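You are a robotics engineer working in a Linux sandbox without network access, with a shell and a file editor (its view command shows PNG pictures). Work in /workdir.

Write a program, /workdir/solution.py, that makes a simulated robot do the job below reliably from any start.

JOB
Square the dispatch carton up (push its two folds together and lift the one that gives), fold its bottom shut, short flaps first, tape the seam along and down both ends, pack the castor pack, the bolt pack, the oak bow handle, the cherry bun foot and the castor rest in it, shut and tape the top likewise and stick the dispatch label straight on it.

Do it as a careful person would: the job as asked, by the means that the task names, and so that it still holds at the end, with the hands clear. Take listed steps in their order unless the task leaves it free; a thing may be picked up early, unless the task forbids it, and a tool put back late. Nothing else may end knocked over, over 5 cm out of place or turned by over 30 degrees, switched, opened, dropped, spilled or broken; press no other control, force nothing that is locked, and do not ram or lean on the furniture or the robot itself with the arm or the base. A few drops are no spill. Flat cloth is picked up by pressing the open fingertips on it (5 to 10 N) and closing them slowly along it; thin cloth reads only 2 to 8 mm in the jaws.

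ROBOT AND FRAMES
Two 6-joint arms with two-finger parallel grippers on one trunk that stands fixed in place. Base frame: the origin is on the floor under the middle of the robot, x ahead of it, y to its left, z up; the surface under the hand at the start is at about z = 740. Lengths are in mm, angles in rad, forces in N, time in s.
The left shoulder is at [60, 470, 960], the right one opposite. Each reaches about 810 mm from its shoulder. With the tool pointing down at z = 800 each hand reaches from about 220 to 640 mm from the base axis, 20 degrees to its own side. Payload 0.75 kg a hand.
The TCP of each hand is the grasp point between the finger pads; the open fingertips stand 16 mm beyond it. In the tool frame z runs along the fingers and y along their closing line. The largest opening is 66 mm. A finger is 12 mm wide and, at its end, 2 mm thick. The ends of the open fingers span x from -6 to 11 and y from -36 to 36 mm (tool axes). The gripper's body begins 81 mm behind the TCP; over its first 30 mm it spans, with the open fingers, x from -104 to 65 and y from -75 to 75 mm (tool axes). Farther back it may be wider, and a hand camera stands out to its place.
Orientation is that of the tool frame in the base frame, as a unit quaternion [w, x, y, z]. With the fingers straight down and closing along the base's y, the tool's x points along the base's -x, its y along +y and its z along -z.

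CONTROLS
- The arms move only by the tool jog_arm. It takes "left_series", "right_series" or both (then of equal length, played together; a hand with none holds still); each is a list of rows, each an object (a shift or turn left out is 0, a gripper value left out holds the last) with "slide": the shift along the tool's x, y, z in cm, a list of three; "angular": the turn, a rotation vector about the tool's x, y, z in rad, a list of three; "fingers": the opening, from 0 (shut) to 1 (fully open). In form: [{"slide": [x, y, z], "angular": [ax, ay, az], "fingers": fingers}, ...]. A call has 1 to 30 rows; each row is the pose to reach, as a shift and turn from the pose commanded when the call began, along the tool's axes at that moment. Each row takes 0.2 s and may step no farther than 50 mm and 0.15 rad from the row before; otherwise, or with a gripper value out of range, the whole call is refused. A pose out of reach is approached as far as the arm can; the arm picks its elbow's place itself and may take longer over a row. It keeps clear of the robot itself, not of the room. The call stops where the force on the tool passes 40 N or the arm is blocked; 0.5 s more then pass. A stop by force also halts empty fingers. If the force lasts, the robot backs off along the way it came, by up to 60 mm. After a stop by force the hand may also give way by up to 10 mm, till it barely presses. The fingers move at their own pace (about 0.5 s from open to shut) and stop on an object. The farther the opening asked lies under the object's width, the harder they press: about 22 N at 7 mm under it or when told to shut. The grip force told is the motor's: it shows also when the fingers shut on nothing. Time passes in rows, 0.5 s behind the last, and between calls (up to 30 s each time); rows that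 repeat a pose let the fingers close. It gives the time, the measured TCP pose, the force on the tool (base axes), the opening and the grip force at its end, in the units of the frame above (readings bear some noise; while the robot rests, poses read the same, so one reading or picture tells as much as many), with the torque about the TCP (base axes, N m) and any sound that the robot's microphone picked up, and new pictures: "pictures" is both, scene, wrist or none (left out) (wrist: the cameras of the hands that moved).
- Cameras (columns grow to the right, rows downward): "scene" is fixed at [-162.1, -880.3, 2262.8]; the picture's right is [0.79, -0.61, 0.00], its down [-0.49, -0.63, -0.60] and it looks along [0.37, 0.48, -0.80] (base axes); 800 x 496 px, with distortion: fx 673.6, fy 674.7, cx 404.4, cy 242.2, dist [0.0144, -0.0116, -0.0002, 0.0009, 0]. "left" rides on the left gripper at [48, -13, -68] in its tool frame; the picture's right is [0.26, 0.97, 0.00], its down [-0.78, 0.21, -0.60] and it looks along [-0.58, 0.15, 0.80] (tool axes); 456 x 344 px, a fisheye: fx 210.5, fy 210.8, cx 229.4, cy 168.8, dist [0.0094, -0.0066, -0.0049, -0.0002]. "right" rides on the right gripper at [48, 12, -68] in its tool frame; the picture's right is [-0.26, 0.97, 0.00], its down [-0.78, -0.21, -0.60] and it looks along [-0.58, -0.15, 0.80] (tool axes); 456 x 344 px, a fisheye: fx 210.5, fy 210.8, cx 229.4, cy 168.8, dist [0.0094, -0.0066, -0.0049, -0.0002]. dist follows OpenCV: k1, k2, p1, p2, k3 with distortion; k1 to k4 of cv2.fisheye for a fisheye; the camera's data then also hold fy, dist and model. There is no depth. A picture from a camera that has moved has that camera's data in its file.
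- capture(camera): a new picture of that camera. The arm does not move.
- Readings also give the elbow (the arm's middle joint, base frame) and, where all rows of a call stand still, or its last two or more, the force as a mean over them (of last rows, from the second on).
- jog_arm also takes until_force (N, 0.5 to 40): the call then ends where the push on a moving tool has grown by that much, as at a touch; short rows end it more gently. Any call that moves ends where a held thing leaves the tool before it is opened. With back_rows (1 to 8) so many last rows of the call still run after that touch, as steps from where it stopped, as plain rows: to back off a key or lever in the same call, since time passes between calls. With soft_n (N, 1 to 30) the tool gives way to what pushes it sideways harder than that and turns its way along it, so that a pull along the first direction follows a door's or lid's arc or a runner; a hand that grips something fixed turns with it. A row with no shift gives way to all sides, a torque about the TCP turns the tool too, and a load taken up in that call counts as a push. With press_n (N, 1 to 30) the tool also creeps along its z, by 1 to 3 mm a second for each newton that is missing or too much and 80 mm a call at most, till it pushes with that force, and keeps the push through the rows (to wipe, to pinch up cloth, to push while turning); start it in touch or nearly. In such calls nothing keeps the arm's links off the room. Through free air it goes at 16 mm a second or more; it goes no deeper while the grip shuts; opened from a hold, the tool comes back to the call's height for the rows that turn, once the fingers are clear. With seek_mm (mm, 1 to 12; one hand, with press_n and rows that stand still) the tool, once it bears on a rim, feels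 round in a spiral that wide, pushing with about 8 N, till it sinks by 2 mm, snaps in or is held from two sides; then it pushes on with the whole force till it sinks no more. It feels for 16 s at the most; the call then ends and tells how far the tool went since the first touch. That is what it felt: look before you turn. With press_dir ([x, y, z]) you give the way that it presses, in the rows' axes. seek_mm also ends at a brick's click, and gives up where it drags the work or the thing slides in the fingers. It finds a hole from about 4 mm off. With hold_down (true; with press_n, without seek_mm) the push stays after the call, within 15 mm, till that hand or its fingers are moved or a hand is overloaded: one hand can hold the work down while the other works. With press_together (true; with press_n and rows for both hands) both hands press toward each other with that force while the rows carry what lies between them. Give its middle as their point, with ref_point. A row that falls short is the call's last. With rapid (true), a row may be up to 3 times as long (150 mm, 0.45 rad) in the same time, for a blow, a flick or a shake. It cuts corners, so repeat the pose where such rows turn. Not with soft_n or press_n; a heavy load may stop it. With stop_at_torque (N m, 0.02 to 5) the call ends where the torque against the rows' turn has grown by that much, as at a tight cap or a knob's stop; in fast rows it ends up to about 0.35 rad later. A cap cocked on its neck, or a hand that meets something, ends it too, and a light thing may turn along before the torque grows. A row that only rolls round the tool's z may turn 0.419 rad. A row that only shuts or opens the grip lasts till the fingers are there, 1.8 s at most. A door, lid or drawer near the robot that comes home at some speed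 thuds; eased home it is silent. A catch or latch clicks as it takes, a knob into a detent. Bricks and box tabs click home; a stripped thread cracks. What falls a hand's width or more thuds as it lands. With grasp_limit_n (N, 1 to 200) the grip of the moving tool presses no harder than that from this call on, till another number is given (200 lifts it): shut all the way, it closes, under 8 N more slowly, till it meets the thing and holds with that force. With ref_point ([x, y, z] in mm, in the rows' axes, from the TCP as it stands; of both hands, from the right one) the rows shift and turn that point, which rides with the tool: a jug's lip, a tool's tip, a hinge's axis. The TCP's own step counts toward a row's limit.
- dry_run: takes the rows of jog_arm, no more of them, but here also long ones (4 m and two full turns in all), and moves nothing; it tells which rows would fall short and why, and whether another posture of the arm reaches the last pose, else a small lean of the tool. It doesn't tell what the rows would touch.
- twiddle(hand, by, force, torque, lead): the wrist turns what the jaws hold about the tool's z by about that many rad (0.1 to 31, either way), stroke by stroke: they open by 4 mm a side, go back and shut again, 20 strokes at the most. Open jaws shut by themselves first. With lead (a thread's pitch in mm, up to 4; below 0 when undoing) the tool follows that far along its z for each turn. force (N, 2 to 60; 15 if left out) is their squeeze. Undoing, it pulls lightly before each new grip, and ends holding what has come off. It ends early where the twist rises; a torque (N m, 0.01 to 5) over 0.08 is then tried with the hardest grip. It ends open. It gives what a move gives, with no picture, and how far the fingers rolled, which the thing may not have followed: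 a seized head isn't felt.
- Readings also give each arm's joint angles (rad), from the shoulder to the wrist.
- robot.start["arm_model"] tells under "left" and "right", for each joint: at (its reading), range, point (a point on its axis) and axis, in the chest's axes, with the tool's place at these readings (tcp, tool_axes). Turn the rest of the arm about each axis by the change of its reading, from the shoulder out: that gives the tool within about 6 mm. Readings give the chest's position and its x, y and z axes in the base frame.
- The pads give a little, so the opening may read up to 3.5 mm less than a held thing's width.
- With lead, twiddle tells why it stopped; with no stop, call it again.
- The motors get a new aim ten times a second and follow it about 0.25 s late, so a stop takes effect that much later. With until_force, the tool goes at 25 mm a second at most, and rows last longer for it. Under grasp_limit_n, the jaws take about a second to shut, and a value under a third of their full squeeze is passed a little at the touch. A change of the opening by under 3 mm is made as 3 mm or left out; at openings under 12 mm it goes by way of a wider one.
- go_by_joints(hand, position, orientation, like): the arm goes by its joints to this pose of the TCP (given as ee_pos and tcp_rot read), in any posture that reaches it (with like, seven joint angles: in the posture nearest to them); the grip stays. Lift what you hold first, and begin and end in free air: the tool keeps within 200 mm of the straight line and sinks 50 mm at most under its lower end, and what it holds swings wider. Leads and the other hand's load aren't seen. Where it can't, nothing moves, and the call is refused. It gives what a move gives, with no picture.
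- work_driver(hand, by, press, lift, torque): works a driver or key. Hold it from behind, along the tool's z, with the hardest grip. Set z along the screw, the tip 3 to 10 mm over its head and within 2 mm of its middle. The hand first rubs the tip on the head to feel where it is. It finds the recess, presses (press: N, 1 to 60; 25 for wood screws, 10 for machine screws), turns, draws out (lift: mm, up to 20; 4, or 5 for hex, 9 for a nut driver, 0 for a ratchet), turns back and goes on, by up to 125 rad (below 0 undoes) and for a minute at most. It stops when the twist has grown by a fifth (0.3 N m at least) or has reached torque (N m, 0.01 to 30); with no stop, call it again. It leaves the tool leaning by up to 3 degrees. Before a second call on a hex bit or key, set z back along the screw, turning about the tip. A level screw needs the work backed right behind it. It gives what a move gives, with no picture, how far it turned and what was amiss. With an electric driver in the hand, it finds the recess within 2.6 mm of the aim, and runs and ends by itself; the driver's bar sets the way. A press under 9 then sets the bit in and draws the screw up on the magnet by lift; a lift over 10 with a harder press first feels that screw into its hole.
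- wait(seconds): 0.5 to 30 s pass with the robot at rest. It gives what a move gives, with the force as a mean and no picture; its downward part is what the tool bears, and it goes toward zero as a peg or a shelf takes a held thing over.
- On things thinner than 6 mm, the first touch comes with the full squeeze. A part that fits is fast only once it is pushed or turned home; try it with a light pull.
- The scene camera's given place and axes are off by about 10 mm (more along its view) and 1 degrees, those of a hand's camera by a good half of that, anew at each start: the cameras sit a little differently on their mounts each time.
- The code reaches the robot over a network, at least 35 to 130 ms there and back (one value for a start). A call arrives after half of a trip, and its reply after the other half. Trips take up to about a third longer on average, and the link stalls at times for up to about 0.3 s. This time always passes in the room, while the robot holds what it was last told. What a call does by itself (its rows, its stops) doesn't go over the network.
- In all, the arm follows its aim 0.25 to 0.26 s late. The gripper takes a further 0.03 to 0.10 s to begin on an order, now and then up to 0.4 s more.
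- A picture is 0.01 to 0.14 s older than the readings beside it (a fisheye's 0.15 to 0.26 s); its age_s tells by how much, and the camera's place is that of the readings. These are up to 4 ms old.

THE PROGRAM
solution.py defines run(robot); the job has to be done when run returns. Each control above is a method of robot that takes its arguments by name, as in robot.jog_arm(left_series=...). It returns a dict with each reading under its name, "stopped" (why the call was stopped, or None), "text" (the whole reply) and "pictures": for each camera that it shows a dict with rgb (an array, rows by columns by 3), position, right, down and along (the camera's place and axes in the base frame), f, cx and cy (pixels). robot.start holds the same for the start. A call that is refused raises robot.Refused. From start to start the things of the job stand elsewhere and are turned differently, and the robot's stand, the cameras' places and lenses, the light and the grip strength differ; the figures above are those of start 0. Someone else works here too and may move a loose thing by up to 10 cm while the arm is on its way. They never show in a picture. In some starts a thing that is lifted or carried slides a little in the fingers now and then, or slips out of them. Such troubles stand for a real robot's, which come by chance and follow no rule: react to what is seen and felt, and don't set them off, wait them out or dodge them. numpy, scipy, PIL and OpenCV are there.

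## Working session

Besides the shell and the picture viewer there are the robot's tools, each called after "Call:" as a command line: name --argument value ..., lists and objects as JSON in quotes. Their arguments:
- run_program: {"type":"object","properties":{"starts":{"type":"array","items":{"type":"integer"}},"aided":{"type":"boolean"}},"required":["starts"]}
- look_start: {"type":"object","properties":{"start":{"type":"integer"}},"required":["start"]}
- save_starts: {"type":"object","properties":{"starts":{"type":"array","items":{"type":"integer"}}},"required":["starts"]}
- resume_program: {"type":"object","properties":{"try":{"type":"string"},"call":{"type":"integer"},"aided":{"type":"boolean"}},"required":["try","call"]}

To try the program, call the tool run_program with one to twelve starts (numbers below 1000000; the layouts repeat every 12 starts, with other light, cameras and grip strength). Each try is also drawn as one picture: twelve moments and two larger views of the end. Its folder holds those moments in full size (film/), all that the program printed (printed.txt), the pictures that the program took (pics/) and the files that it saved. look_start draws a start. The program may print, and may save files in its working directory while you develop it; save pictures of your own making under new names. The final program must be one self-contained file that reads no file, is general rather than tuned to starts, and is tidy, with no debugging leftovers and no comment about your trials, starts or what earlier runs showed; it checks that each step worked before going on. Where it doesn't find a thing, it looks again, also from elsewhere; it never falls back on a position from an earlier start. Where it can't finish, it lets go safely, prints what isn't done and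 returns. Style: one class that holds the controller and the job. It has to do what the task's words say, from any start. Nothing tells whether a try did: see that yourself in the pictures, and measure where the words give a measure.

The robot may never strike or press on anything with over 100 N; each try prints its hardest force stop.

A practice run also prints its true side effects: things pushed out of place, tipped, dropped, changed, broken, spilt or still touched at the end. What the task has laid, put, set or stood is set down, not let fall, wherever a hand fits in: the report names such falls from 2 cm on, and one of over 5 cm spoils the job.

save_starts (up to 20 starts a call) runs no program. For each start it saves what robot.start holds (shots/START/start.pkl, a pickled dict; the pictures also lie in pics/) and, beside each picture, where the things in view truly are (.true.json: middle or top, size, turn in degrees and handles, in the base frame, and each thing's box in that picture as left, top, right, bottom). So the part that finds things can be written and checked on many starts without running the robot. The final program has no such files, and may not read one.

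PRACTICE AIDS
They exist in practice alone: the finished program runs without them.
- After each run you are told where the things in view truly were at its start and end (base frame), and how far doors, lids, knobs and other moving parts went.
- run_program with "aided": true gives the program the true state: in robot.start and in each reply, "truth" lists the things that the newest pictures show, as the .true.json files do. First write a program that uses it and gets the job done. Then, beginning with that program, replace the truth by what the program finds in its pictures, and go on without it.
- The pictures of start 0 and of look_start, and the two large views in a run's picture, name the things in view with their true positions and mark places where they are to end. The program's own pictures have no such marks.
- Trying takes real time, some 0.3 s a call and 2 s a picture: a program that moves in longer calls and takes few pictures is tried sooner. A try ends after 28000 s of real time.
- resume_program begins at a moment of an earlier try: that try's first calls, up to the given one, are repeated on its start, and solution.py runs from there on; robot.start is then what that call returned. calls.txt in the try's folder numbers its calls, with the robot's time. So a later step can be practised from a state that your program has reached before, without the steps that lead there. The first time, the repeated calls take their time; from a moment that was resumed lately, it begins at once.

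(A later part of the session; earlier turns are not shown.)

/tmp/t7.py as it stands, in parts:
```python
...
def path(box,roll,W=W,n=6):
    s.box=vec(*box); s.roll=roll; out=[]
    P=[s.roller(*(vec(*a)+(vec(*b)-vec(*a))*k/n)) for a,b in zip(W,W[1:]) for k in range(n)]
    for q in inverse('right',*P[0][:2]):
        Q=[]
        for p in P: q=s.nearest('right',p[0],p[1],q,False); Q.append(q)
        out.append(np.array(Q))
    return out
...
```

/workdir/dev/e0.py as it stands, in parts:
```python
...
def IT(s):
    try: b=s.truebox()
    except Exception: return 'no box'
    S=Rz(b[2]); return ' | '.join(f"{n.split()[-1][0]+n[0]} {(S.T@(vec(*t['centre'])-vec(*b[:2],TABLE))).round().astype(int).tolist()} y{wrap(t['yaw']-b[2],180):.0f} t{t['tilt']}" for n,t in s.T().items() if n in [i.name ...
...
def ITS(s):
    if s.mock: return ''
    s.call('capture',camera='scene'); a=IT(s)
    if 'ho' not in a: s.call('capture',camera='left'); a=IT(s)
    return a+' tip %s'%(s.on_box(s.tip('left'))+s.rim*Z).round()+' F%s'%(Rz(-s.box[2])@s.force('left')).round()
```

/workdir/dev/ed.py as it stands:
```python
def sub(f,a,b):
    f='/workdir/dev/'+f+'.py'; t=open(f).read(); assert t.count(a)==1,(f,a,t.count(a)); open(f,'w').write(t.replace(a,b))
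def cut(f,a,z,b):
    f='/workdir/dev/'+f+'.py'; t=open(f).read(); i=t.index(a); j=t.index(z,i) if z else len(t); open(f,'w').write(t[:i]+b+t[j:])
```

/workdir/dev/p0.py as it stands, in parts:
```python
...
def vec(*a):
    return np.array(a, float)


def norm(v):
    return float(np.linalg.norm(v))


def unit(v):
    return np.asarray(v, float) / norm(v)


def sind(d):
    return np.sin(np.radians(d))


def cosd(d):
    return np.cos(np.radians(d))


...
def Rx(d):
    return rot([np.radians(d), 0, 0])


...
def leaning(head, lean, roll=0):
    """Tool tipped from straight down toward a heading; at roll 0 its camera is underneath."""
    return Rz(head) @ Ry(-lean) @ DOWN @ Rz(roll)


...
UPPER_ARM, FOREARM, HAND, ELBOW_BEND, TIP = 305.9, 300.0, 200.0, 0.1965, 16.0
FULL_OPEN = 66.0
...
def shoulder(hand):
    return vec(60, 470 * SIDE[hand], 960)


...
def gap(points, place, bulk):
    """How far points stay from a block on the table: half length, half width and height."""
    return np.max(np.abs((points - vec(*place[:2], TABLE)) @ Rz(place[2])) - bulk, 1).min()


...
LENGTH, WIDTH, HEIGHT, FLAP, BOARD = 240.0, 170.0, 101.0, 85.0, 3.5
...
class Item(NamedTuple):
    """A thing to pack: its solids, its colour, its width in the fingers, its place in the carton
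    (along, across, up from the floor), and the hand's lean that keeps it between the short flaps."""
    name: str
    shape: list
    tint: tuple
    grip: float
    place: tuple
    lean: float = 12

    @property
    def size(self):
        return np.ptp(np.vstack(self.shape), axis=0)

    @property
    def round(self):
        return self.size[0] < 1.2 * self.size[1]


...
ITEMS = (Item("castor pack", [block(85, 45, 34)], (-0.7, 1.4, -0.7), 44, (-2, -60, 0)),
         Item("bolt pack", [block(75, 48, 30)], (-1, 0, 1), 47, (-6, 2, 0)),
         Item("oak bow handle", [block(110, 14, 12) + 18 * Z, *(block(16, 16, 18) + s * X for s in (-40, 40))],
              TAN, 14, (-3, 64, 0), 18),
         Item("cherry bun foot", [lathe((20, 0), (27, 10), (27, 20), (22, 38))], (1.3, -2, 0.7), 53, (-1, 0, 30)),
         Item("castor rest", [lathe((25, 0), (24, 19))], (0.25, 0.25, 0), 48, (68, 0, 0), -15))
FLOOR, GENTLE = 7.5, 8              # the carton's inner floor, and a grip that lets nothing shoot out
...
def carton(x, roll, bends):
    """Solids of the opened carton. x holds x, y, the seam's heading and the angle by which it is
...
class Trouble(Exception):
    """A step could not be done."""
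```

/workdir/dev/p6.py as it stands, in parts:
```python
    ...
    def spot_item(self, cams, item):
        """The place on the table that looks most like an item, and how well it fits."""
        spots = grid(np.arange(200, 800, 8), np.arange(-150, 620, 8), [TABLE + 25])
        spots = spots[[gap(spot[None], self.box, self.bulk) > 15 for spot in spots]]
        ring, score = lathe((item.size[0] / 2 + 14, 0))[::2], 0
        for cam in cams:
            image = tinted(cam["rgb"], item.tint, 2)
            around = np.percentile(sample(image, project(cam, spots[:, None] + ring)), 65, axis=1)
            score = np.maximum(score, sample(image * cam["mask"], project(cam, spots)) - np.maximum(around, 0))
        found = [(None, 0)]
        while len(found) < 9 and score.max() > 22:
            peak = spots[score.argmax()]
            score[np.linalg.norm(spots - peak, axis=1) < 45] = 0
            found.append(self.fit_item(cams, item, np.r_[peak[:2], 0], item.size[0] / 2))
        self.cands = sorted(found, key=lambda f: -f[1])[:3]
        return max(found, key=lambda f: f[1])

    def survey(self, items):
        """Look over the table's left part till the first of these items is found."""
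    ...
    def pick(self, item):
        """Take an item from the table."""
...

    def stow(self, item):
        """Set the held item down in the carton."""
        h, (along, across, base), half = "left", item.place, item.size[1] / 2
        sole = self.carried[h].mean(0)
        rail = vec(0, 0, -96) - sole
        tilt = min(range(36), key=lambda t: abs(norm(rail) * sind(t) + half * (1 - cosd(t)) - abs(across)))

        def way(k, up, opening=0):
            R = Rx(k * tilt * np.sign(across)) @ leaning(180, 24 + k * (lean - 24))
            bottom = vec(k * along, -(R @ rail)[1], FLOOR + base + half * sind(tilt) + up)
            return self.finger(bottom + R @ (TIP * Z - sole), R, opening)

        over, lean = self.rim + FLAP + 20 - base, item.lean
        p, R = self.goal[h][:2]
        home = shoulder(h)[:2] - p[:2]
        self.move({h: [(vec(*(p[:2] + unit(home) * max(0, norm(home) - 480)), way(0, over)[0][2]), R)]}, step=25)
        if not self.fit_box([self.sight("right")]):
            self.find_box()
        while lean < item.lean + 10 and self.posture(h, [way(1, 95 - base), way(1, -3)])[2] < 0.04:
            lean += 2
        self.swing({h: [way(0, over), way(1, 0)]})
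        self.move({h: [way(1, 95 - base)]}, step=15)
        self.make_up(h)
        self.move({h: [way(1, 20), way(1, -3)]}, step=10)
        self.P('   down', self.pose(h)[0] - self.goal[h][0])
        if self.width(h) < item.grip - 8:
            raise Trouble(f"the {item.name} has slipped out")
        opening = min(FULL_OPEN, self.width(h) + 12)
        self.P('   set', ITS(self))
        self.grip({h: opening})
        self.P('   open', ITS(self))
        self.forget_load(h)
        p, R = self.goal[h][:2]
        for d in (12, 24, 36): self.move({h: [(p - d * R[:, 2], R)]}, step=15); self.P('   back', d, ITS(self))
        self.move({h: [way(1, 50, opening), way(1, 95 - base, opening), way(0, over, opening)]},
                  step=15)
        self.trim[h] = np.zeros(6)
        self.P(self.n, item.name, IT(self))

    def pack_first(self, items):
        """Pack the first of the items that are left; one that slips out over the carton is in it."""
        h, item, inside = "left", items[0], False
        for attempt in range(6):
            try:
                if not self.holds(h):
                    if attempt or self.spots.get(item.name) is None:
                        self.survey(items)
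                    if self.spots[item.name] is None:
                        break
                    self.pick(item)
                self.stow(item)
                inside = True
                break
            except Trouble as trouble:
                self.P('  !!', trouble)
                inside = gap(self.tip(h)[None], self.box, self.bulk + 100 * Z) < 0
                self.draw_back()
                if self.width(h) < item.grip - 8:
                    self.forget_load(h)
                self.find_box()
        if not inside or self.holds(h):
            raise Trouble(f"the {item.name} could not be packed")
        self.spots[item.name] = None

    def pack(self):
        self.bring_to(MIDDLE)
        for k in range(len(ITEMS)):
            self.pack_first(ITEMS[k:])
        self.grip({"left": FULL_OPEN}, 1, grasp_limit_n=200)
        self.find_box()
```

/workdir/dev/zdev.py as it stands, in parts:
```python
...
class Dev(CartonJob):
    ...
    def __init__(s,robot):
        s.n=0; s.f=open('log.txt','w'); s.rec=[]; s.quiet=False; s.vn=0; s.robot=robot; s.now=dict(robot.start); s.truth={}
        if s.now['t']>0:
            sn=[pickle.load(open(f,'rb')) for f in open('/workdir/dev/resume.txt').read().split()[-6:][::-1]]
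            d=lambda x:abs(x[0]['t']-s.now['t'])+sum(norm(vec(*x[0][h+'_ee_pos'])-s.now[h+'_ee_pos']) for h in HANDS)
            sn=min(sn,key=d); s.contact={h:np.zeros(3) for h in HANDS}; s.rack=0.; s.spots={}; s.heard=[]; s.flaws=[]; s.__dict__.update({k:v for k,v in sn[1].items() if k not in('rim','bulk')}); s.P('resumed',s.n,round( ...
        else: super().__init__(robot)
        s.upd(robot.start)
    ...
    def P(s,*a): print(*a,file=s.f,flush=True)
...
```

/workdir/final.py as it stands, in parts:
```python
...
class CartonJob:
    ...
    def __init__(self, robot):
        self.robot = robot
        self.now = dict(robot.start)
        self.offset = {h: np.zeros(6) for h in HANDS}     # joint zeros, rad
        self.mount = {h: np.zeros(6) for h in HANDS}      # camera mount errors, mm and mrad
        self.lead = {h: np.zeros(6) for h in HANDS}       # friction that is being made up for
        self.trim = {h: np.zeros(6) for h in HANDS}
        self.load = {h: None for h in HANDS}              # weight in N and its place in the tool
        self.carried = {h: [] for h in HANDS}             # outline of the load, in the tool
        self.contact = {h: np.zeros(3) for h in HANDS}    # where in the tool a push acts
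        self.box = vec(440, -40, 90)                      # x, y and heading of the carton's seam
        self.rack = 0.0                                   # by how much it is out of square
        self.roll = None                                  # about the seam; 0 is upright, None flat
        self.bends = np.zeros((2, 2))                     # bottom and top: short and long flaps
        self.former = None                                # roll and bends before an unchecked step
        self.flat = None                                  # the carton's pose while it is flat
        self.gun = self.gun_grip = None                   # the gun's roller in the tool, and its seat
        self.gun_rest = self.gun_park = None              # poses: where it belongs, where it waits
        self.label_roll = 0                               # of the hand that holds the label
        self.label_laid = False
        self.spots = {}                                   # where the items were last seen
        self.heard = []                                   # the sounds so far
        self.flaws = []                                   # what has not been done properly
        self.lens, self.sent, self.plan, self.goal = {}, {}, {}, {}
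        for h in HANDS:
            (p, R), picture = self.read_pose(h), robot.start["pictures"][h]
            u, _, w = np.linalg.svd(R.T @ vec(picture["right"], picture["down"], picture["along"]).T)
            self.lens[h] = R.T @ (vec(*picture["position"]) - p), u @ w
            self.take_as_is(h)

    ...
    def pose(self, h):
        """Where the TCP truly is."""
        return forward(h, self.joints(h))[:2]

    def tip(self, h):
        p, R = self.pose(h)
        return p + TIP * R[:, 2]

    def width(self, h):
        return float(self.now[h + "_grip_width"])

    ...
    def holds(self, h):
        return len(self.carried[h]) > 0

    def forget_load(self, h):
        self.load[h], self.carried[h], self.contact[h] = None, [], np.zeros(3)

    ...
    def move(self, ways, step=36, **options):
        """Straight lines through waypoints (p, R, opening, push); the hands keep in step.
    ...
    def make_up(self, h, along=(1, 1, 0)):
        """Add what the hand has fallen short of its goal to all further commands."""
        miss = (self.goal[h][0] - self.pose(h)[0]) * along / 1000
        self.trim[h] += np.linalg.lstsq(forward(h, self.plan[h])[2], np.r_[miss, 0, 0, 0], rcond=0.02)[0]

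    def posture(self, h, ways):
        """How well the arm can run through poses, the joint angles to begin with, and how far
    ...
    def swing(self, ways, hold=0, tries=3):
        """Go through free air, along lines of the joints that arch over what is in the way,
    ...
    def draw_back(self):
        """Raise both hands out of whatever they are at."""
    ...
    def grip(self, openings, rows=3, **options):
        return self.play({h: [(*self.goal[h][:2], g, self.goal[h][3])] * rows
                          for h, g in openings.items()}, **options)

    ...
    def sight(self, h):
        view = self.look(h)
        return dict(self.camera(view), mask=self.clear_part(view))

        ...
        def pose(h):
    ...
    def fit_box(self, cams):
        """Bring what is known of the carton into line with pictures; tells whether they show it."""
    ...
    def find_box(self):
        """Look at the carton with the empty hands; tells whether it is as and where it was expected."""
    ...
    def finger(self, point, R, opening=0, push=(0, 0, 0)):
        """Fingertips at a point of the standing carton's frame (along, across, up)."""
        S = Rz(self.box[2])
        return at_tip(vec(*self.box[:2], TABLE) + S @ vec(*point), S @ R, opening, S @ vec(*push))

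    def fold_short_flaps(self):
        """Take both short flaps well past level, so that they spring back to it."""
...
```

Call:
resume_program --try "088_start44" --call 234 --aided true

```text
start 44: the program ran to its end; ended at 510 s after 20 calls; force stops 0; side effects: none; picture: runs/089_start44/film.png
truly, at the start (base frame, mm): dispatch carton middle [440.0, 41.0, 742.0], turned -77.0 degrees; castor pack middle [655.0, 288.0, 757.0], turned 87.0 degrees; dispatch carton inside top [396.0, 31.0, 828.0], turned -77.0 degrees; bolt pack middle [538.0, 231.0, 755.0], turned -165.0 degrees; oak bow handle middle [416.0, 266.0, 755.0], turned 16.0 degrees; cherry bun foot middle [507.0, 446.0, 759.0], turned 22.0 degrees; castor rest middle [401.0, 347.0, 749.0], turned -48.0 degrees; dispatch label middle [547.0, -513.0, 815.0], turned -88.0 degrees; dispatch carton left bottom flap middle [344.0, 55.0, 749.0], turned to 0.0 degrees (shut 90.0, open 0.0); dispatch carton left wall middle [432.0, 75.0, 749.0], turned to 2.0 degrees (shut 90.0, open 0.0); dispatch carton front bottom flap middle [348.0, 20.0, 742.0], turned to 0.0 degrees (shut 90.0, open 0.0); dispatch carton left top flap middle [520.0, 96.0, 749.0], turned to 0.0 degrees (shut 90.0, open 0.0); dispatch carton back bottom flap middle [387.0, -146.0, 752.0], turned to 0.0 degrees (shut 90.0, open 0.0); dispatch carton front top flap middle [531.0, 62.0, 742.0], turned to 0.0 degrees (shut 90.0, open 0.0); dispatch carton right bottom flap middle [398.0, -179.0, 745.0], turned to -0.0 degrees (shut 90.0, open 0.0); dispatch carton back wall middle [478.0, -124.0, 752.0], turned to 178.0 degrees (shut 90.0, open 0.0)
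truly, at the end (base frame, mm): dispatch carton middle [487.0, -15.0, 792.0], turned -91.0 degrees; castor pack middle [455.0, -14.0, 764.0], turned 90.0 degrees; dispatch carton inside top [401.0, -13.0, 748.0], turned -91.0 degrees; bolt pack middle [400.0, -20.0, 761.0], turned 86.0 degrees; oak bow handle middle [338.0, -19.0, 755.0], turned 94.0 degrees; cherry bun foot middle [507.0, 446.0, 759.0], turned 22.0 degrees; castor rest middle [401.0, 347.0, 749.0], turned -48.0 degrees; dispatch label middle [547.0, -513.0, 815.0], turned -88.0 degrees; dispatch carton front top flap middle [488.0, -15.0, 886.0], turned to -0.8 degrees (shut 90.0, open 0.0); dispatch carton back top flap middle [314.0, -15.0, 886.0], turned to 0.6 degrees (shut 90.0, open 0.0); dispatch carton left top flap middle [403.0, 107.0, 882.0], turned to -0.0 degrees (shut 90.0, open 0.0); dispatch carton right top flap middle [398.0, -137.0, 882.0], turned to -0.0 degrees (shut 90.0, open 0.0); dispatch carton back wall middle [314.0, -15.0, 792.0], turned to 91.2 degrees (shut 90.0, open 0.0); dispatch carton left wall middle [403.0, 107.0, 792.0], turned to 88.8 degrees (shut 90.0, open 0.0); dispatch carton right wall middle [398.0, -137.0, 792.0], turned to 88.8 degrees (shut 90.0, open 0.0); dispatch carton back bottom flap middle [357.0, -15.0, 742.0], turned to 90.0 degrees (shut 90.0, open 0.0)
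truly, parts that move: dispatch carton left bottom flap turns from 90 (shut) to 0 (open) degrees: 0 at the start, 0 to 147.6 on the way, 89.8 at the end; dispatch carton left wall turns from 90 (shut) to 0 (open) degrees: 2 at the start, 2 to 135 on the way, 88.8 at the end; dispatch carton front bottom flap turns from 90 (shut) to 0 (open) degrees: 0 at the start, -0.1 to 90.3 on the way, 90.1 at the end; dispatch carton left top flap turns from 90 (shut) to 0 (open) degrees: 0 at the start, 0 to 0 on the way, -0 at the end; dispatch carton back bottom flap turns from 90 (shut) to 0 (open) degrees: 0 at the start, 0 to 90.3 on the way, 90 at the end; dispatch carton front top flap turns from 90 (shut) to 0 (open) degrees: 0 at the start, -0.8 to 3.8 on the way, -0.8 at the end; dispatch carton right bottom flap turns from 90 (shut) to 0 (open) degrees: -0 at the start, -1.1 to 147.4 on the way, 89.8 at the end; dispatch carton back wall turns from 90 (shut) to 0 (open) degrees: 178 at the start, 45 to 178 on the way, 91.2 at the end
```

```bash
cd /workdir && cut -c1-200 runs/089_start44/log.txt; sed -n '/fit 18[0-9]/,/bolt pack pc/p' runs/088_start42/log.txt | cut -c1-170 | head -50
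```

```text
resumed 234 0.3
   item 236 oak bow  [419.8 260.   16.1] q0.82 err [ 3.8 -6. ] 0.1
   grip 13.9 8.1 [-2.1 -1.2 -2.4]
   fit 241 [402.1 -15.4  89.   -1.5] q0.90 err [ 6.6 -3.9  0. ]
   down [ 2.3 -2.5 11.9]
   set pc [1, -56, 24] y0 t0 | pb [-10, 4, 21] y0 t3 | ho [-1, 47, 37] y0 t31 tip [-9. 52. 30.] F[7. 7. 9.]
   open pc [2, -54, 24] y1 t0 | pb [-10, 3, 21] y1 t3 | ho [-5, 62, 15] y5 t90 tip [-12.  52.  33.] F[ 3.  3. 12.]
   back 12 pc [2, -54, 24] y1 t0 | pb [-6, 0, 21] y-2 t3 | ho [-5, 62, 15] y5 t90 tip [-5. 50. 32.] F[-1.  1.  0.]
   back 24 pc [2, -54, 24] y1 t0 | pb [-5, 0, 21] y-3 t3 | ho [-5, 62, 15] y5 t90 tip [ 3. 43. 36.] F[ 0.  0. -1.]
   back 36 pc [2, -54, 24] y1 t0 | pb [-5, 0, 21] y-3 t3 | ho [-5, 62, 15] y5 t90 tip [ 6. 39. 43.] F[ 0.  1. -1.]
254 oak bow handle pc [2, -54, 24] y1 t0 | pb [-5, 0, 21] y-3 t3 | ho [-5, 62, 15] y5 t90
real 60 s, sim 510 s
   fit 183 [414.4 -93.1 134.9  -1.1] q0.92 err [-8.6  0.4  0.9]
   astride 6
   in hand [-2.   9.8 55.1  1.3] 0.93 [-185.8   -3.    -6.6]
188 measured g55 tw-1.5 true [-177.    4.   -1.] model [-186.   -3.   -7.] F [ 3.5  2.9 -4.9]
189 (-160, -56, -35) g55 tw-0.7 true [-155.    4.  -55.] model [-162.   -1.  -58.] F [-3.7 -3.5 -4.4]
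190 (-135, -52, -35, (8, 1)) g55 tw3.1 true [-135.    3.  -54.] model [-134.   -2.  -49.] F [-7.6 -0.2 -4.4]
  >> 191 heard: rip, rip
   in hand [-1.6  9.9 55.2 10.4] 0.92 [-147.3   -6.   -13.1]
192 measured g57 tw6.8 true [-135.    4.   -8.] model [-123.   -6.    3.] F [-5.2  0.6 -6.4]
193 (-134, 12, -15, (3, 3)) g56 tw-0.1 true [-108.   -1.   21.] model [-114.   -8.   21.] F [-3.  -3.3 -4. ]
   in hand [ 0.2  9.9 56.5  1.7] 0.94 [-114.2    0.8   15.7]
195 measured g56 tw0.2 true [-108.    4.   16.] model [-113.    1.   16.] F [-1.9 -3.2 -2.6]
  >> 196 heard: rip, rip
   in hand [ 0.3  9.7 57.1  1.6] 0.96 [-60.1   1.4  12.9]
197 measured g57 tw-0.8 true [-50.   3.  12.] model [-59.   1.  13.] F [-1.7 -1.3  8.5]
  >> 200 heard: rip
   in hand [ 0.4  9.4 57.5  2. ] 0.96 [23.9 -1.6 12.9]
201 measured g58 tw-0.8 true [35.  1. 12.] model [26. -2. 12.] F [-2.4  1.1  8.3]
  >> 202 heard: rip, rip
   in hand [ 0.   9.7 57.3  2.3] 0.93 [106.2  -0.8  14.1]
203 measured g58 tw-0.1 true [115.   4.  12.] model [109.  -1.  13.] F [-1.6  1.8  4.9]
204 (135, 4, 62, (1, -4)) g59 tw-0.2 true [147.   9.  -5.] model [142.   2.  -2.] F [-4.8  3.8 -4.5]
   in hand [ 1.6  4.7 61.   2.5] 0.94 [136.9   7.9 -10.4]
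206 measured g59 tw-0.3 true [145.   8. -16.] model [139.   8. -13.] F [ 0.2 -0.2 -3.1]
  >> 207 heard: rip
207 (135, -50, 62, (-9, -2)) g62 tw-3.3 true [137.   8. -57.] model [122.  -3. -47.] F [ 5.7  0.  -2.5]
208 (135, -52, 52, (-7, -1)) g62 tw-4.1 true [137.   6. -63.] model [118.  -4. -54.] F [ 6.4 -3.  -5.9]
209 (135, -52, 48, (-7, -1)) g63 tw-3.9 true [136.   9. -61.] model [118.  -3. -54.] F [ 6.2 -4.7 -4.4]
  >> 210 heard: snap
210 (135, -52, 44, (-7, -1)) g62 tw-3.9 true [137.   8. -61.] model [117.  -3. -53.] F [ 6.3 -3.  -4.3]
211 (170, 20, 30) g59 tw-1.9 true [184.   1.  18.] model [170.  -0.  20.] F [ 0.4 -0.1 -5.7]
   in hand [ 1.2 13.  41.3  0.7] 1.00 [-356.3   64.8    8.9]
215 measured g41 tw-1.6 true [-363.   71.    7.] model [-356.   65.    9.] F [ 0.6 -0.8 -2. ]
   fit 223 [418.1 -93.  133.8  -1.1] q0.81 err [-4.9  3.  -0.2] [-2.1 -1.8  1.4] [0.9 0.6 0.1]
   fit 223 [418.1 -92.5 133.7  -0.7] q0.65 err [-4.9  3.5 -0.3] [-2.2 -2.1  1.5] [0.7 0.8 0.3]
   view [-3.  -4.7 -0.1] 0.67
   view [4.  0.9 1.5] 0.86
   view [-3.3 -2.1  1.5] 0.75
   glow [38. 35. 32. 30. 30. 29. 29. 30. 30. 26. 28. 29. 30. 28. 37. 36. 35.]
[228] seal t=417.3 C[358, -154, 876] y-46 t90 a=87.9 babo=90 fbo=90 lbo=90 rbo=90 
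   fit 237 [395.1 -13.8  91.4  -2.5] q0.88 err [-5.9  0.2  1.4] [-1.1  0.6 -0.7] [ 0.6 -0.4 -0.1]
[237] shift t=436.5 C[314, -10, 876] y-90 t90 a=87.9 babo=90 fbo=90 lbo=90 rbo=90 
   fit 247 [388.1 -12.8  90.6  -2.5] q0.84 err [81.  -2.4  1.6] [-1.  -0.5 -0.9] [-0.3 -0.1  0.5]
   fit 247 [344.4 -16.6  90.9  -2.5] q0.73 err [37.3 -6.1  1.9] [-0.7  5.4 -0.9] [-0.3 -0.7  0.3]
[247] tumble t=459.2 C[394, -12, 915] y-91 t180 a=87.9 babo=90 fbo=90 lbo=90 rbo=90 
   fit 257 [394.6 -11.8  89.3  -1.3] q0.96 err [-5.4  0.2  2.3] [-0.9  0.1 -0.6] [ 1.8  0.2 -0.6]
[257] tumble t=484.5 C[487, -13, 792] y-93 t90 a=87.9 lbo=90 rbo=90 
pull castor pack True 36 -1.0047426488990823 75
   item 269 castor p [630.3 272.8  68.8] q0.90 err [-9.7  5.8] 0.8
   grip 47.9 7.7 [3.  0.9 3.2]
```

```bash
cd /workdir && for r in runs/08[58]_start*; do echo -n "${r#runs/}: "; grep "   down" $r/log.txt | sed 's/.*\[//; s/\]//' | awk '{printf "(%.0f %.0f %.0f) ",$1,$2,$3}'; echo; done; dev/sum runs/088_start42 | head -20 | cut -c1-200
```

```text
085_start23: (0 1 -1) (-4 -5 7) (-0 0 11) (-0 -0 2) (-2 -1 2) 
085_start24: (1 -1 -0) (-4 -4 1) (2 -1 14) (-1 0 -0) (-3 1 0) 
085_start26: (-0 2 5) (-8 -5 0) (-7 -3 11) (-2 0 2) (-1 1 1) 
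085_start31: (1 -2 4) (-2 -2 3) (-2 -1 10) (-1 -1 5) (-2 1 4) 
085_start33: (0 -1 2) (-2 -4 7) (2 0 11) (-1 -1 2) (-0 2 2) 
085_start34: (1 -1 1) (-2 -4 2) (-1 -1 9) (-1 -3 1) (-2 1 1) 
085_start35: (1 -0 4) (-4 -6 3) (-2 -2 12) (-1 -0 1) (-1 0 1) 
085_start39: (2 -2 4) (-3 -3 2) (1 -2 8) (-1 -1 2) (-1 -1 2) 
088_start40: (1 0 -0) (-4 -7 10) (4 -3 12) (-0 -3 0) (-0 2 -2) 
088_start41: (-1 0 3) (-2 -3 7) (2 -1 8) (-2 -1 5) (-2 1 1) 
088_start42: (-1 0 -0) (-6 -3 3) (9 -6 29) 
088_start43: (-0 -1 6) (-4 -1 4) (3 -2 10) (-0 -3 6) (-1 0 6) 
088_start44: (2 0 6) (-2 -6 11) 
088_start45: (2 -1 4) (-5 -4 2) (2 -1 9) (-0 -1 2) (-2 3 1) 
088_start46: (1 -2 3) (-2 -3 4) (2 -2 6) (-2 -2 1) (-2 -1 0) 
088_start47: (1 1 -1) (-5 -4 2) (4 -4 12) (-1 -1 1) (-0 0 1) 
== runs/088_start42: Not done: stopped because the oak bow handle could not be packed; still to do: pack it, fold its top shut, tape the top, label it.
 fit 99 [416.8 -91.4 133.4 -1 ] q0.51 err [-6.2 2.1 -0.6] [-3 -4 1.9] [0.7 1.4 0.9]
 !! lay_tape a move ended early: the arm fell short
 !! lay_tape a move ended early: the arm fell short
 !! lay_tape a move ended early: the arm fell short
 !! the left arm cannot turn far enough at [349 -15 771]
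 !! the left arm cannot turn far enough at [362 -10 790]
 !! the left hand cannot reach [793 -160 854]
 !! the left hand cannot reach [793 -161 854]
 fit 337 [398.3 -12.8 90.6 -1.5] q0.56 err [-5.7 1.7 3.6] [-4.2 7.3 -2.2] [2.1 -0.7 -1.6]
 !! the left hand cannot reach [792 -157 854]
 !! the left hand cannot reach [803 15 854]
Traceback run:1844 g:1990 pack:1662 pack_first:1656 Trouble('the oak bow handle could not be packed')
real 1124 s, sim 708 s
```

```bash
cd /workdir && python3 - <<'E'
import sys; sys.path.insert(0,'/workdir/dev')
from ed import *
cut('p6','    def stow(self, item):','    def pack(self):','''    def stow(self, item):
        """Set the held item down in the carton. The gripper's rail has to stay in the middle of the
        opening, so the hand tilts to reach the sides."""
        h, (along, across, base), half = "left", item.place, item.size[1] / 2
        sole = self.carried[h].mean(0)
        rail = vec(0, 0, -96) - sole
        tilt = min(range(36), key=lambda t: abs(norm(rail) * sind(t) + half * (1 - cosd(t)) - abs(across)))

        def way(k, up):
            R = Rx(k * tilt * np.sign(across)) @ leaning(180, 24 + k * (lean - 24))
            bottom = vec(k * along, -(R @ rail)[1], FLOOR + base + half * sind(tilt) + up)
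            return self.finger(bottom + R @ (TIP * Z - sole), R, None)

        def shove(across, up):
            return self.finger((along, across, FLOOR + up), Rx(across / 2.1) @ leaning(180, 20))

        over, lean = self.rim + FLAP + 20 - base, item.lean
        p, R = self.goal[h][:2]
        home = shoulder(h)[:2] - p[:2]
        self.move({h: [(vec(*(p[:2] + unit(home) * max(0, norm(home) - 480)), way(0, over)[0][2]), R)]}, step=25)
        if not self.fit_box([self.sight("right")]):
            self.find_box()
        while lean < item.lean + 10 and self.posture(h, [way(1, 95 - base), way(1, -3)])[2] < 0.04:
            lean += 2
        self.swing({h: [way(0, over)[:2], way(1, 0)]})
        self.move({h: [way(1, 95 - base)]}, step=15)
        self.make_up(h)
        self.move({h: [way(1, 20), way(1, -3)]}, step=10)
        self.P('   down', self.pose(h)[0] - self.goal[h][0])
        if self.width(h) < item.grip - 8:
            raise Trouble(f"the {item.name} has slipped out")
        self.P('   set', ITS(self))
        self.grip({h: min(FULL_OPEN, self.width(h) + 12)})
        self.P('   open', ITS(self))
        self.forget_load(h)
        self.packed.append(item)
        p, R = self.goal[h][:2]
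        self.move({h: [(p - 32 * R[:, 2], R), way(1, 50)]}, step=15)
        self.P('   back', ITS(self))
        if item.shoved_to:
            edge = item.shoved_to + half + 6
            self.move({h: [shove(20, 60), shove(60, 50), shove(60, 16), shove(edge, 16), shove(edge + 12, 50)]}, step=12)
        self.move({h: [way(1, 95 - base), way(0, over)]}, step=15)
        self.trim[h] = np.zeros(6)
        self.P(self.n, item.name, IT(self))

    def pack_next(self):
        """Pack the first of the items that are left. One that has slipped out over the carton and
        is nowhere on the table is in the carton."""
        h, over = "left", False
        items = ITEMS[len(self.packed):]
        item = items[0]
        for attempt in range(6):
            try:
                if not self.holds(h):
                    if attempt or self.spots.get(item.name) is None:
                        self.survey(items)
                    if self.spots[item.name] is None:
                        self.packed += [item] * over
                        break
                    self.pick(item)
                self.stow(item)
            except Trouble as trouble:
                self.P('  !!', trouble)
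                over = gap(self.tip(h)[None], self.box, self.bulk + 100 * Z) < 0
                self.draw_back()
                if self.width(h) < item.grip - 8:
                    self.forget_load(h)
                self.find_box()
            if item.name in [packed.name for packed in self.packed]:
                break
        if item.name not in [packed.name for packed in self.packed]:
            raise Trouble(f"the {item.name} could not be packed")
        self.spots[item.name] = None

''')
# simpler: a count
sub('p6','self.packed.append(item)','self.packed += 1')
cut('p6','        h, over = "left", False','        for attempt in range(6):','''        h, done, over = "left", self.packed, False
        item = ITEMS[done]
''')
sub('p6','self.survey(items)\n','self.survey(ITEMS[done:])\n')
sub('p6','self.packed += [item] * over','self.packed += int(over)')
sub('p6','if item.name in [packed.name for packed in self.packed]:','if self.packed > done:')
sub('p6','if item.name not in [packed.name for packed in self.packed]:','if self.packed == done:')
sub('p6','''        for k in range(len(ITEMS)):
            self.pack_first(ITEMS[k:])
''','''        while self.packed < len(ITEMS):
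            self.pack_next()
''')
sub('p6','''        spots = spots[[gap(spot[None], self.box, self.bulk) > 15 for spot in spots]]
''','''        spots = spots[[gap(spot[None], self.box, self.bulk) > 15 and norm(spot - shoulder("left")) < 840
                       for spot in spots]]
''')
sub('p1','''        self.heard = [] ''','''        self.packed = 0                                   # how many of them are in the carton
        self.heard = [] ''')
sub('p0','''    (along, across, up from the floor), and the hand's lean that keeps it between the short flaps."""''','''    (along, across, up from the floor), the hand's lean that keeps it between the short flaps, and
    how far across it is then shoved to make room."""''')
sub('p0','''    lean: float = 12
''','''    lean: float = 12
    shoved_to: float = 0
''')
sub('p0','47, (-6, 2, 0))','47, (-4, 7, 0), 12, -16)')
sub('p0','(-3, 64, 0), 18)','(-2, 62, 0), 18)')
sub('p0','53, (-1, 0, 30))','53, (-1, -12, 30))')
sub('zdev',"s.flaws=[]; ","s.flaws=[]; s.packed=0; ")
E
cat > dev/e_x.py <<'E'
def exp(s):
    s.packed=1
    while s.packed<5: s.pack_next()
    s.grip({"left": FULL_OPEN}, 1, grasp_limit_n=200); s.find_box(); s.fold_short_flaps()
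E
grep "castor pack pc" runs/088_start4[0234]/log.txt | cut -c1-60; sed -n '/fold_long_flaps/,/fit 183/p' runs/088_start42/log.txt | grep -B4 "fell short" | cut -c1-210 | head -24
```

```text
runs/088_start40/log.txt:200 castor pack pc [1, -52, 24] y-3
runs/088_start42/log.txt:279 castor pack pc [3, -51, 24] y-3
runs/088_start43/log.txt:201 castor pack pc [2, -60, 24] y-1
runs/088_start44/log.txt:207 castor pack pc [1, -54, 24] y1 
   find tape gun [ 460.2 -360.5    1.3] 0.9929577464788732
   near [-2.  -1.4  0.5] 1.0
   near [-1.2  1.4  0.2] 1.0
  >> 108 right hand out of reach, approached as far as the arm can: row 2 (row 2: the arm can't take that pose from this posture; short by 5.0 mm and 0.035 rad
  !! lay_tape a move ended early: the arm fell short
--
   find tape gun [ 454.2 -361.7    1.4] 0.9873417721518988
   near [-2.  -0.3  0.4] 0.9935897435897436
   near [-1.3  1.6 -0. ] 1.0
  >> 132 right hand out of reach, approached as far as the arm can: row 2 (row 2: the arm can't take that pose from this posture; short by 3.0 mm and 0.035 rad
  !! lay_tape a move ended early: the arm fell short
--
   find tape gun [ 450.  -361.8    1.3] 0.9937106918238994
   near [-2.  -0.4  0.3] 1.0
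   near [-0.6  1.2  0.1] 1.0
  >> 156 right hand out of reach, approached as far as the arm can: row 2 (row 2: the arm can't take that pose from this posture; short by 4.0 mm and 0.035 rad
  !! lay_tape a move ended early: the arm fell short
```

```bash
cd /workdir && ls dev && wc -l dev/p?.py && cat dev/p6.py && cat dev/e_x.py dev/e0.py
```

```text
L
core.py
e.py
e0.py
e1.py
e_dry.py
e_full.py
e_gun.py
e_run.py
e_tape.py
e_x.py
ed.py
end.py
film.py
final.py
fit1.py
fit2.py
fitk.py
guns.pkl
last.py
lat.py
lay.py
lg
lib.py
mall
mk.sh
mock.py
mont.py
moves.py
p0.py
p1.py
p2.py
p3.py
p4.py
p5.py
p6.py
p7.py
p8.py
rec.py
resume.txt
scan.py
sum
tgun.py
tsurvey.py
vlib.py
zdev.py
  447 dev/p0.py
  344 dev/p1.py
  186 dev/p2.py
  146 dev/p3.py
  155 dev/p4.py
  202 dev/p5.py
  203 dev/p6.py
   99 dev/p7.py
   86 dev/p8.py
 1868 total

    # ------------------------------------------------------------ packing

    def fit_item(self, cams, item, x, span):
        def model(x):
            return lying(item.shape, x)

        middle = vec(*x[:2], TABLE + item.size[2] / 2)
        cams = [cam for cam in cams if sample(cam["mask"], project(cam, middle[None]))[0] > 0.5] or cams
        x = search(cams, model, x, item.tint, span, [0] if item.round else range(0, 180, 12))
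        scale = min(cam["f"] / norm(cam["p"] - middle) for cam in cams)
        reaches = np.unique(np.maximum(scale * vec(0, 3.5, 7, 14), 3).round())[::-1]
        x, share = fit(cams, model, x, item.tint, vec(20, 20, 0.1 if item.round else 20), reaches, 4)
        return x, share - 0.1 / len(cams) ** 2

    def spot_item(self, cams, item):
        """The place on the table that looks most like an item, and how well it fits."""
        spots = grid(np.arange(200, 800, 8), np.arange(-150, 620, 8), [TABLE + 25])
        spots = spots[[gap(spot[None], self.box, self.bulk) > 15 and norm(spot - shoulder("left")) < 840
                       for spot in spots]]
        ring, score = lathe((item.size[0] / 2 + 14, 0))[::2], 0
        for cam in cams:
            image = tinted(cam["rgb"], item.tint, 2)
            around = np.percentile(sample(image, project(cam, spots[:, None] + ring)), 65, axis=1)
            score = np.maximum(score, sample(image * cam["mask"], project(cam, spots)) - np.maximum(around, 0))
        found = [(None, 0)]
        while len(found) < 9 and score.max() > 22:
            peak = spots[score.argmax()]
            score[np.linalg.norm(spots - peak, axis=1) < 45] = 0
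            found.append(self.fit_item(cams, item, np.r_[peak[:2], 0], item.size[0] / 2))
        self.cands = sorted(found, key=lambda f: -f[1])[:3]
        return max(found, key=lambda f: f[1])

    def survey(self, items):
        """Look over the table's left part till the first of these items is found."""
        cams = []
        for target, eye in (((430, 330), (390, 330, 1100)), ((600, 260), (500, 260, 1080)),
                            ((350, 250), (330, 300, 1060)), ((480, 450), (420, 430, 1080)),
                            ((620, 80), (500, 180, 1100)), ((250, 120), (280, 220, 1080))):
            cam, = self.peek(vec(*target, TABLE), {"left": vec(*eye)}, 18)
            cams.append(dict(cam, mask=cam["mask"] * ~fill(cam, self.solids, 5)))
            if len(cams) < 2:
                continue
            for item in items:
                spot, share = self.spot_item(cams, item)
                self.spots[item.name] = spot if share > 0.62 - 0.03 * len(cams) else None
            if self.spots[items[0].name] is not None:
                return

    def best_grasp(self, item, spot):
        """How good the best grasp of an item is, its two poses above and round the item, and where
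        the middle of the item's underside then lies in the tool."""
        high = 10 + min(12, item.size[2] / 3)
        others = [(self.spots[other.name], other.size * (0.5, 0.5, 1)) for other in ITEMS
                  if other is not item and self.spots.get(other.name) is not None]
        options = []
        for head in spot[2] + np.arange(0, 360, 20 if item.round else 180):
            for side in (0,) if item.round else (0, -12, 12):
                R = Rz(head) @ Rx(side) @ leaning(0, item.lean)
                p = vec(*spot[:2], TABLE + high) - 6 * R[:, 2]
                ways, hand = [(p - 75 * R[:, 2], R), (p, R)], p + HAND_OUTLINE @ R.T
                room = min([20, gap(hand, self.box, self.bulk), *(gap(hand, *other) for other in others)])
                merit = self.posture("left", ways)[0]
                options.append((merit - abs(side) / 200 + (room - 20) / 100, merit > 0.03, ways))
        _, possible, ways = max(options, key=lambda option: option[0] + option[1])
        return possible, ways, 6 * Z - high * leaning(0, item.lean)[2]

    def pull_closer(self, item, spot, far):
        """Bring an item from the edge of the reach to where the hand can take it from above: a pack
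        that lies crosswise is raked by its far edge, anything else is gripped."""
        h, out = "left", heading(spot[:2] - shoulder("left")[:2])
        askew = 0 if item.round else wrap(spot[2] - out, 180)
        rake = item.size[1] > 30 and abs(askew) > 50
        turn = wrap(askew + 90, 180) if rake else askew - np.clip(askew, -30, 30) * (item.size[1] < 30)
        ahead, back = Rz(out + turn) @ X, -far * Rz(out) @ X
        tip = vec(*spot[:2], TABLE + 12) + rake * (ahead * (item.size[1] / 2 + 4) + (item.size[2] - 12) * Z)
        for lean in range(12, 41, 2):
            R = Rz(out + turn) @ Rx(-min(10, lean - 12) * sind(turn)) @ leaning(0, lean)
            if self.posture(h, [at_tip(tip + 45 * Z, R), at_tip(tip, R)])[0] > 0.05:
                break
        self.P('pull', item.name, rake, lean, turn, far)
        opening, push = (36, -4 * Z) if rake else (FULL_OPEN, None)
        self.swing({h: [at_tip(tip + 90 * Z - 25 * ahead, R, opening), at_tip(tip, R), at_tip(tip + back, R)]})
        self.move({h: [at_tip(tip + 45 * Z, R)]}, step=20)
        self.move({h: [at_tip(tip, R, opening, push)]}, step=12)
        if not rake:
            self.grip({h: 0}, 6, grasp_limit_n=GENTLE)
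        self.move({h: [at_tip(tip + back, R, None, push)]}, step=12)
        self.grip({h: opening})
        self.move({h: [at_tip(tip + back + 90 * Z, R)]}, step=20)
        return spot + back

    def pick(self, item):
        """Take an item from the table."""
        h, spot = "left", self.spots[item.name]
        for _ in range(5):
            possible, ways, _ = self.best_grasp(item, spot)
            if not possible:
                home = unit(shoulder(h) * (1, 1, 0) - spot * (1, 1, 0))
                far = next((far for far in range(10, 200, 10) if self.best_grasp(item, spot + far * home)[0]), 150)
                spot = self.pull_closer(item, spot, far + 15)
                continue
            self.swing({h: [(*ways[0], FULL_OPEN), ways[1]]}, hold=1)
            before = spot
            spot, share = self.fit_item([self.sight(h)], item, spot, 36)
            if share < 0.45:
                raise Trouble(f"the {item.name} is not where it was")
            possible, (above, (p, R)), sole = self.best_grasp(item, spot)
            if possible and norm(spot[:2] - before[:2]) < 15 and norm(rotvec(R @ self.goal[h][1].T)) < 1:
                break
        else:
            raise Trouble(f"the {item.name} is out of reach")
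        self.move({h: [above, (p, R)]}, step=15)
        if self.pose(h)[0][2] > p[2] + 8:
            raise Trouble(f"a finger came down on the {item.name}")
        self.grip({h: 0}, 6, grasp_limit_n=GENTLE)
        self.P('   grip %.1f' % self.width(h), self.now['left_finger_force'], self.pose(h)[0] - p)
        if abs(self.width(h) - item.grip) > 7:
            self.grip({h: FULL_OPEN})
            raise Trouble(f"the {item.name} was not gripped properly")
        self.carried[h] = sole + grid([-55, 55], [-25, 25], [0])
        self.move({h: [(p + 60 * Z, R)]}, step=15)

    def stow(self, item):
        """Set the held item down in the carton. The gripper's rail has to stay in the middle of the
        opening, so the hand tilts to reach the sides."""
        h, (along, across, base), half = "left", item.place, item.size[1] / 2
        sole = self.carried[h].mean(0)
        rail = vec(0, 0, -96) - sole
        tilt = min(range(36), key=lambda t: abs(norm(rail) * sind(t) + half * (1 - cosd(t)) - abs(across)))

        def way(k, up):
            R = Rx(k * tilt * np.sign(across)) @ leaning(180, 24 + k * (lean - 24))
            bottom = vec(k * along, -(R @ rail)[1], FLOOR + base + half * sind(tilt) + up)
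            return self.finger(bottom + R @ (TIP * Z - sole), R, None)

        def shove(across, up):
            return self.finger((along, across, FLOOR + up), Rx(across / 2.1) @ leaning(180, 20))

        over, lean = self.rim + FLAP + 20 - base, item.lean
        p, R = self.goal[h][:2]
        home = shoulder(h)[:2] - p[:2]
        self.move({h: [(vec(*(p[:2] + unit(home) * max(0, norm(home) - 480)), way(0, over)[0][2]), R)]}, step=25)
        if not self.fit_box([self.sight("right")]):
            self.find_box()
        while lean < item.lean + 10 and self.posture(h, [way(1, 95 - base), way(1, -3)])[2] < 0.04:
            lean += 2
        self.swing({h: [way(0, over)[:2], way(1, 0)]})
        self.move({h: [way(1, 95 - base)]}, step=15)
        self.make_up(h)
        self.move({h: [way(1, 20), way(1, -3)]}, step=10)
        self.P('   down', self.pose(h)[0] - self.goal[h][0])
        if self.width(h) < item.grip - 8:
            raise Trouble(f"the {item.name} has slipped out")
        self.P('   set', ITS(self))
        self.grip({h: min(FULL_OPEN, self.width(h) + 12)})
        self.P('   open', ITS(self))
        self.forget_load(h)
        self.packed += 1
        p, R = self.goal[h][:2]
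        self.move({h: [(p - 32 * R[:, 2], R), way(1, 50)]}, step=15)
        self.P('   back', ITS(self))
        if item.shoved_to:
            edge = item.shoved_to + half + 6
            self.move({h: [shove(20, 60), shove(60, 50), shove(60, 16), shove(edge, 16), shove(edge + 12, 50)]}, step=12)
        self.move({h: [way(1, 95 - base), way(0, over)]}, step=15)
        self.trim[h] = np.zeros(6)
        self.P(self.n, item.name, IT(self))

    def pack_next(self):
        """Pack the first of the items that are left. One that has slipped out over the carton and
        is nowhere on the table is in the carton."""
        h, done, over = "left", self.packed, False
        item = ITEMS[done]
        for attempt in range(6):
            try:
                if not self.holds(h):
                    if attempt or self.spots.get(item.name) is None:
                        self.survey(ITEMS[done:])
                    if self.spots[item.name] is None:
                        self.packed += int(over)
                        break
                    self.pick(item)
                self.stow(item)
            except Trouble as trouble:
                self.P('  !!', trouble)
                over = gap(self.tip(h)[None], self.box, self.bulk + 100 * Z) < 0
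                self.draw_back()
                if self.width(h) < item.grip - 8:
                    self.forget_load(h)
                self.find_box()
            if self.packed > done:
                break
        if self.packed == done:
            raise Trouble(f"the {item.name} could not be packed")
        self.spots[item.name] = None

    def pack(self):
        self.bring_to(MIDDLE)
        while self.packed < len(ITEMS):
            self.pack_next()
        self.grip({"left": FULL_OPEN}, 1, grasp_limit_n=200)
        self.find_box()
def exp(s):
    s.packed=1
    while s.packed<5: s.pack_next()
    s.grip({"left": FULL_OPEN}, 1, grasp_limit_n=200); s.find_box(); s.fold_short_flaps()

    def init_job(self): pass
    def showgun(s,tag): G(s,tag,False)
    def showfit(s,cams,model,best):
        if s.mock: return
        s.P('   fit',s.n,best[0],'q%.2f'%best[1],'err',best[0][:3]-s.truebox() if 'carton' in s.T() and any(k+' wall' in s.T() for k in('left','right','back')) else None,*[fit([c],model,best[0],TAN,vec(30,30,10,.1))[0][:3]-best[0][:3] for c in cams if len(cams)>1])
def see(s,tag):
    s.call('capture',camera='scene'); s.show(tag)
def G(s,tag,pic=True):
    h='right'
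    if s.roll is None: s.roll=180
    if pic: s.call('capture',camera='scene')
    g=s.truth.get('red tape gun',dict(centre=(0,0,0),handles=[(1,1,1)])); p,R=s.pose(h); c=R.T@(vec(*g['centre'])-p); k=R.T@(vec(*g['handles'][0])-p)
    tb=s.tb
    d=c-k; u=unit(d*vec(1,0,1)); tw=np.degrees(np.arctan2(-d[1],norm(d[[0,2]])))-10.8
    ut=u*cosd(tw)-Y*sind(tw); vt=-Y*cosd(tw)-u*sind(tw); rt=k+236*ut-33*vt
    s.snap(); B=Rz(-s.box[2]); m=B@(p+R@s.gun[0]-vec(*s.box[:2],TABLE+s.rim)) if hasattr(s,'gun') else ''
    s.P(s.n,tag,'g%.0f tw%.1f'%(np.degrees(np.arctan2(u[0],u[2])),tw),'true',(Rz(-tb[2])@(vec(*g['handles'][0])+R@(rt-k)-vec(*tb[:2],TABLE+s.rim))).round(),'model',np.round(m) if len(m) else '','F',B@s.force(h))
    if s.mock: u=vec(sind(67),0,cosd(67)); rt=180*u+33*Y
    return rt, np.column_stack([u,-Y,np.cross(u,-Y)])
def IT(s):
    try: b=s.truebox()
    except Exception: return 'no box'
    S=Rz(b[2]); return ' | '.join(f"{n.split()[-1][0]+n[0]} {(S.T@(vec(*t['centre'])-vec(*b[:2],TABLE))).round().astype(int).tolist()} y{wrap(t['yaw']-b[2],180):.0f} t{t['tilt']}" for n,t in s.T().items() if n in [i.name for i in ITEMS] and norm(vec(*t['centre'][:2])-s.box[:2])<150)
def LB(s,tag,pic=True):
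    if pic: s.call('capture',camera='scene')
    t=s.T().get('label'); b=s.tb; B=Rz(-s.box[2]); o=vec(*s.box[:2],TABLE+s.rim)
    s.P(s.n,tag,*[f'{h[0]} {(B@(s.tip(h)-o)).round()} F{(B@s.force(h)).round()}' for h in HANDS],'label',t and ((Rz(-b[2])@(vec(*t['centre'])-vec(*b[:2],TABLE+s.rim))).round(),round(wrap(t['yaw']+90-b[2],180)),t['tilt']))
def ITS(s):
    if s.mock: return ''
    s.call('capture',camera='scene'); a=IT(s)
    if 'ho' not in a: s.call('capture',camera='left'); a=IT(s)
    return a+' tip %s'%(s.on_box(s.tip('left'))+s.rim*Z).round()+' F%s'%(Rz(-s.box[2])@s.force('left')).round()
```

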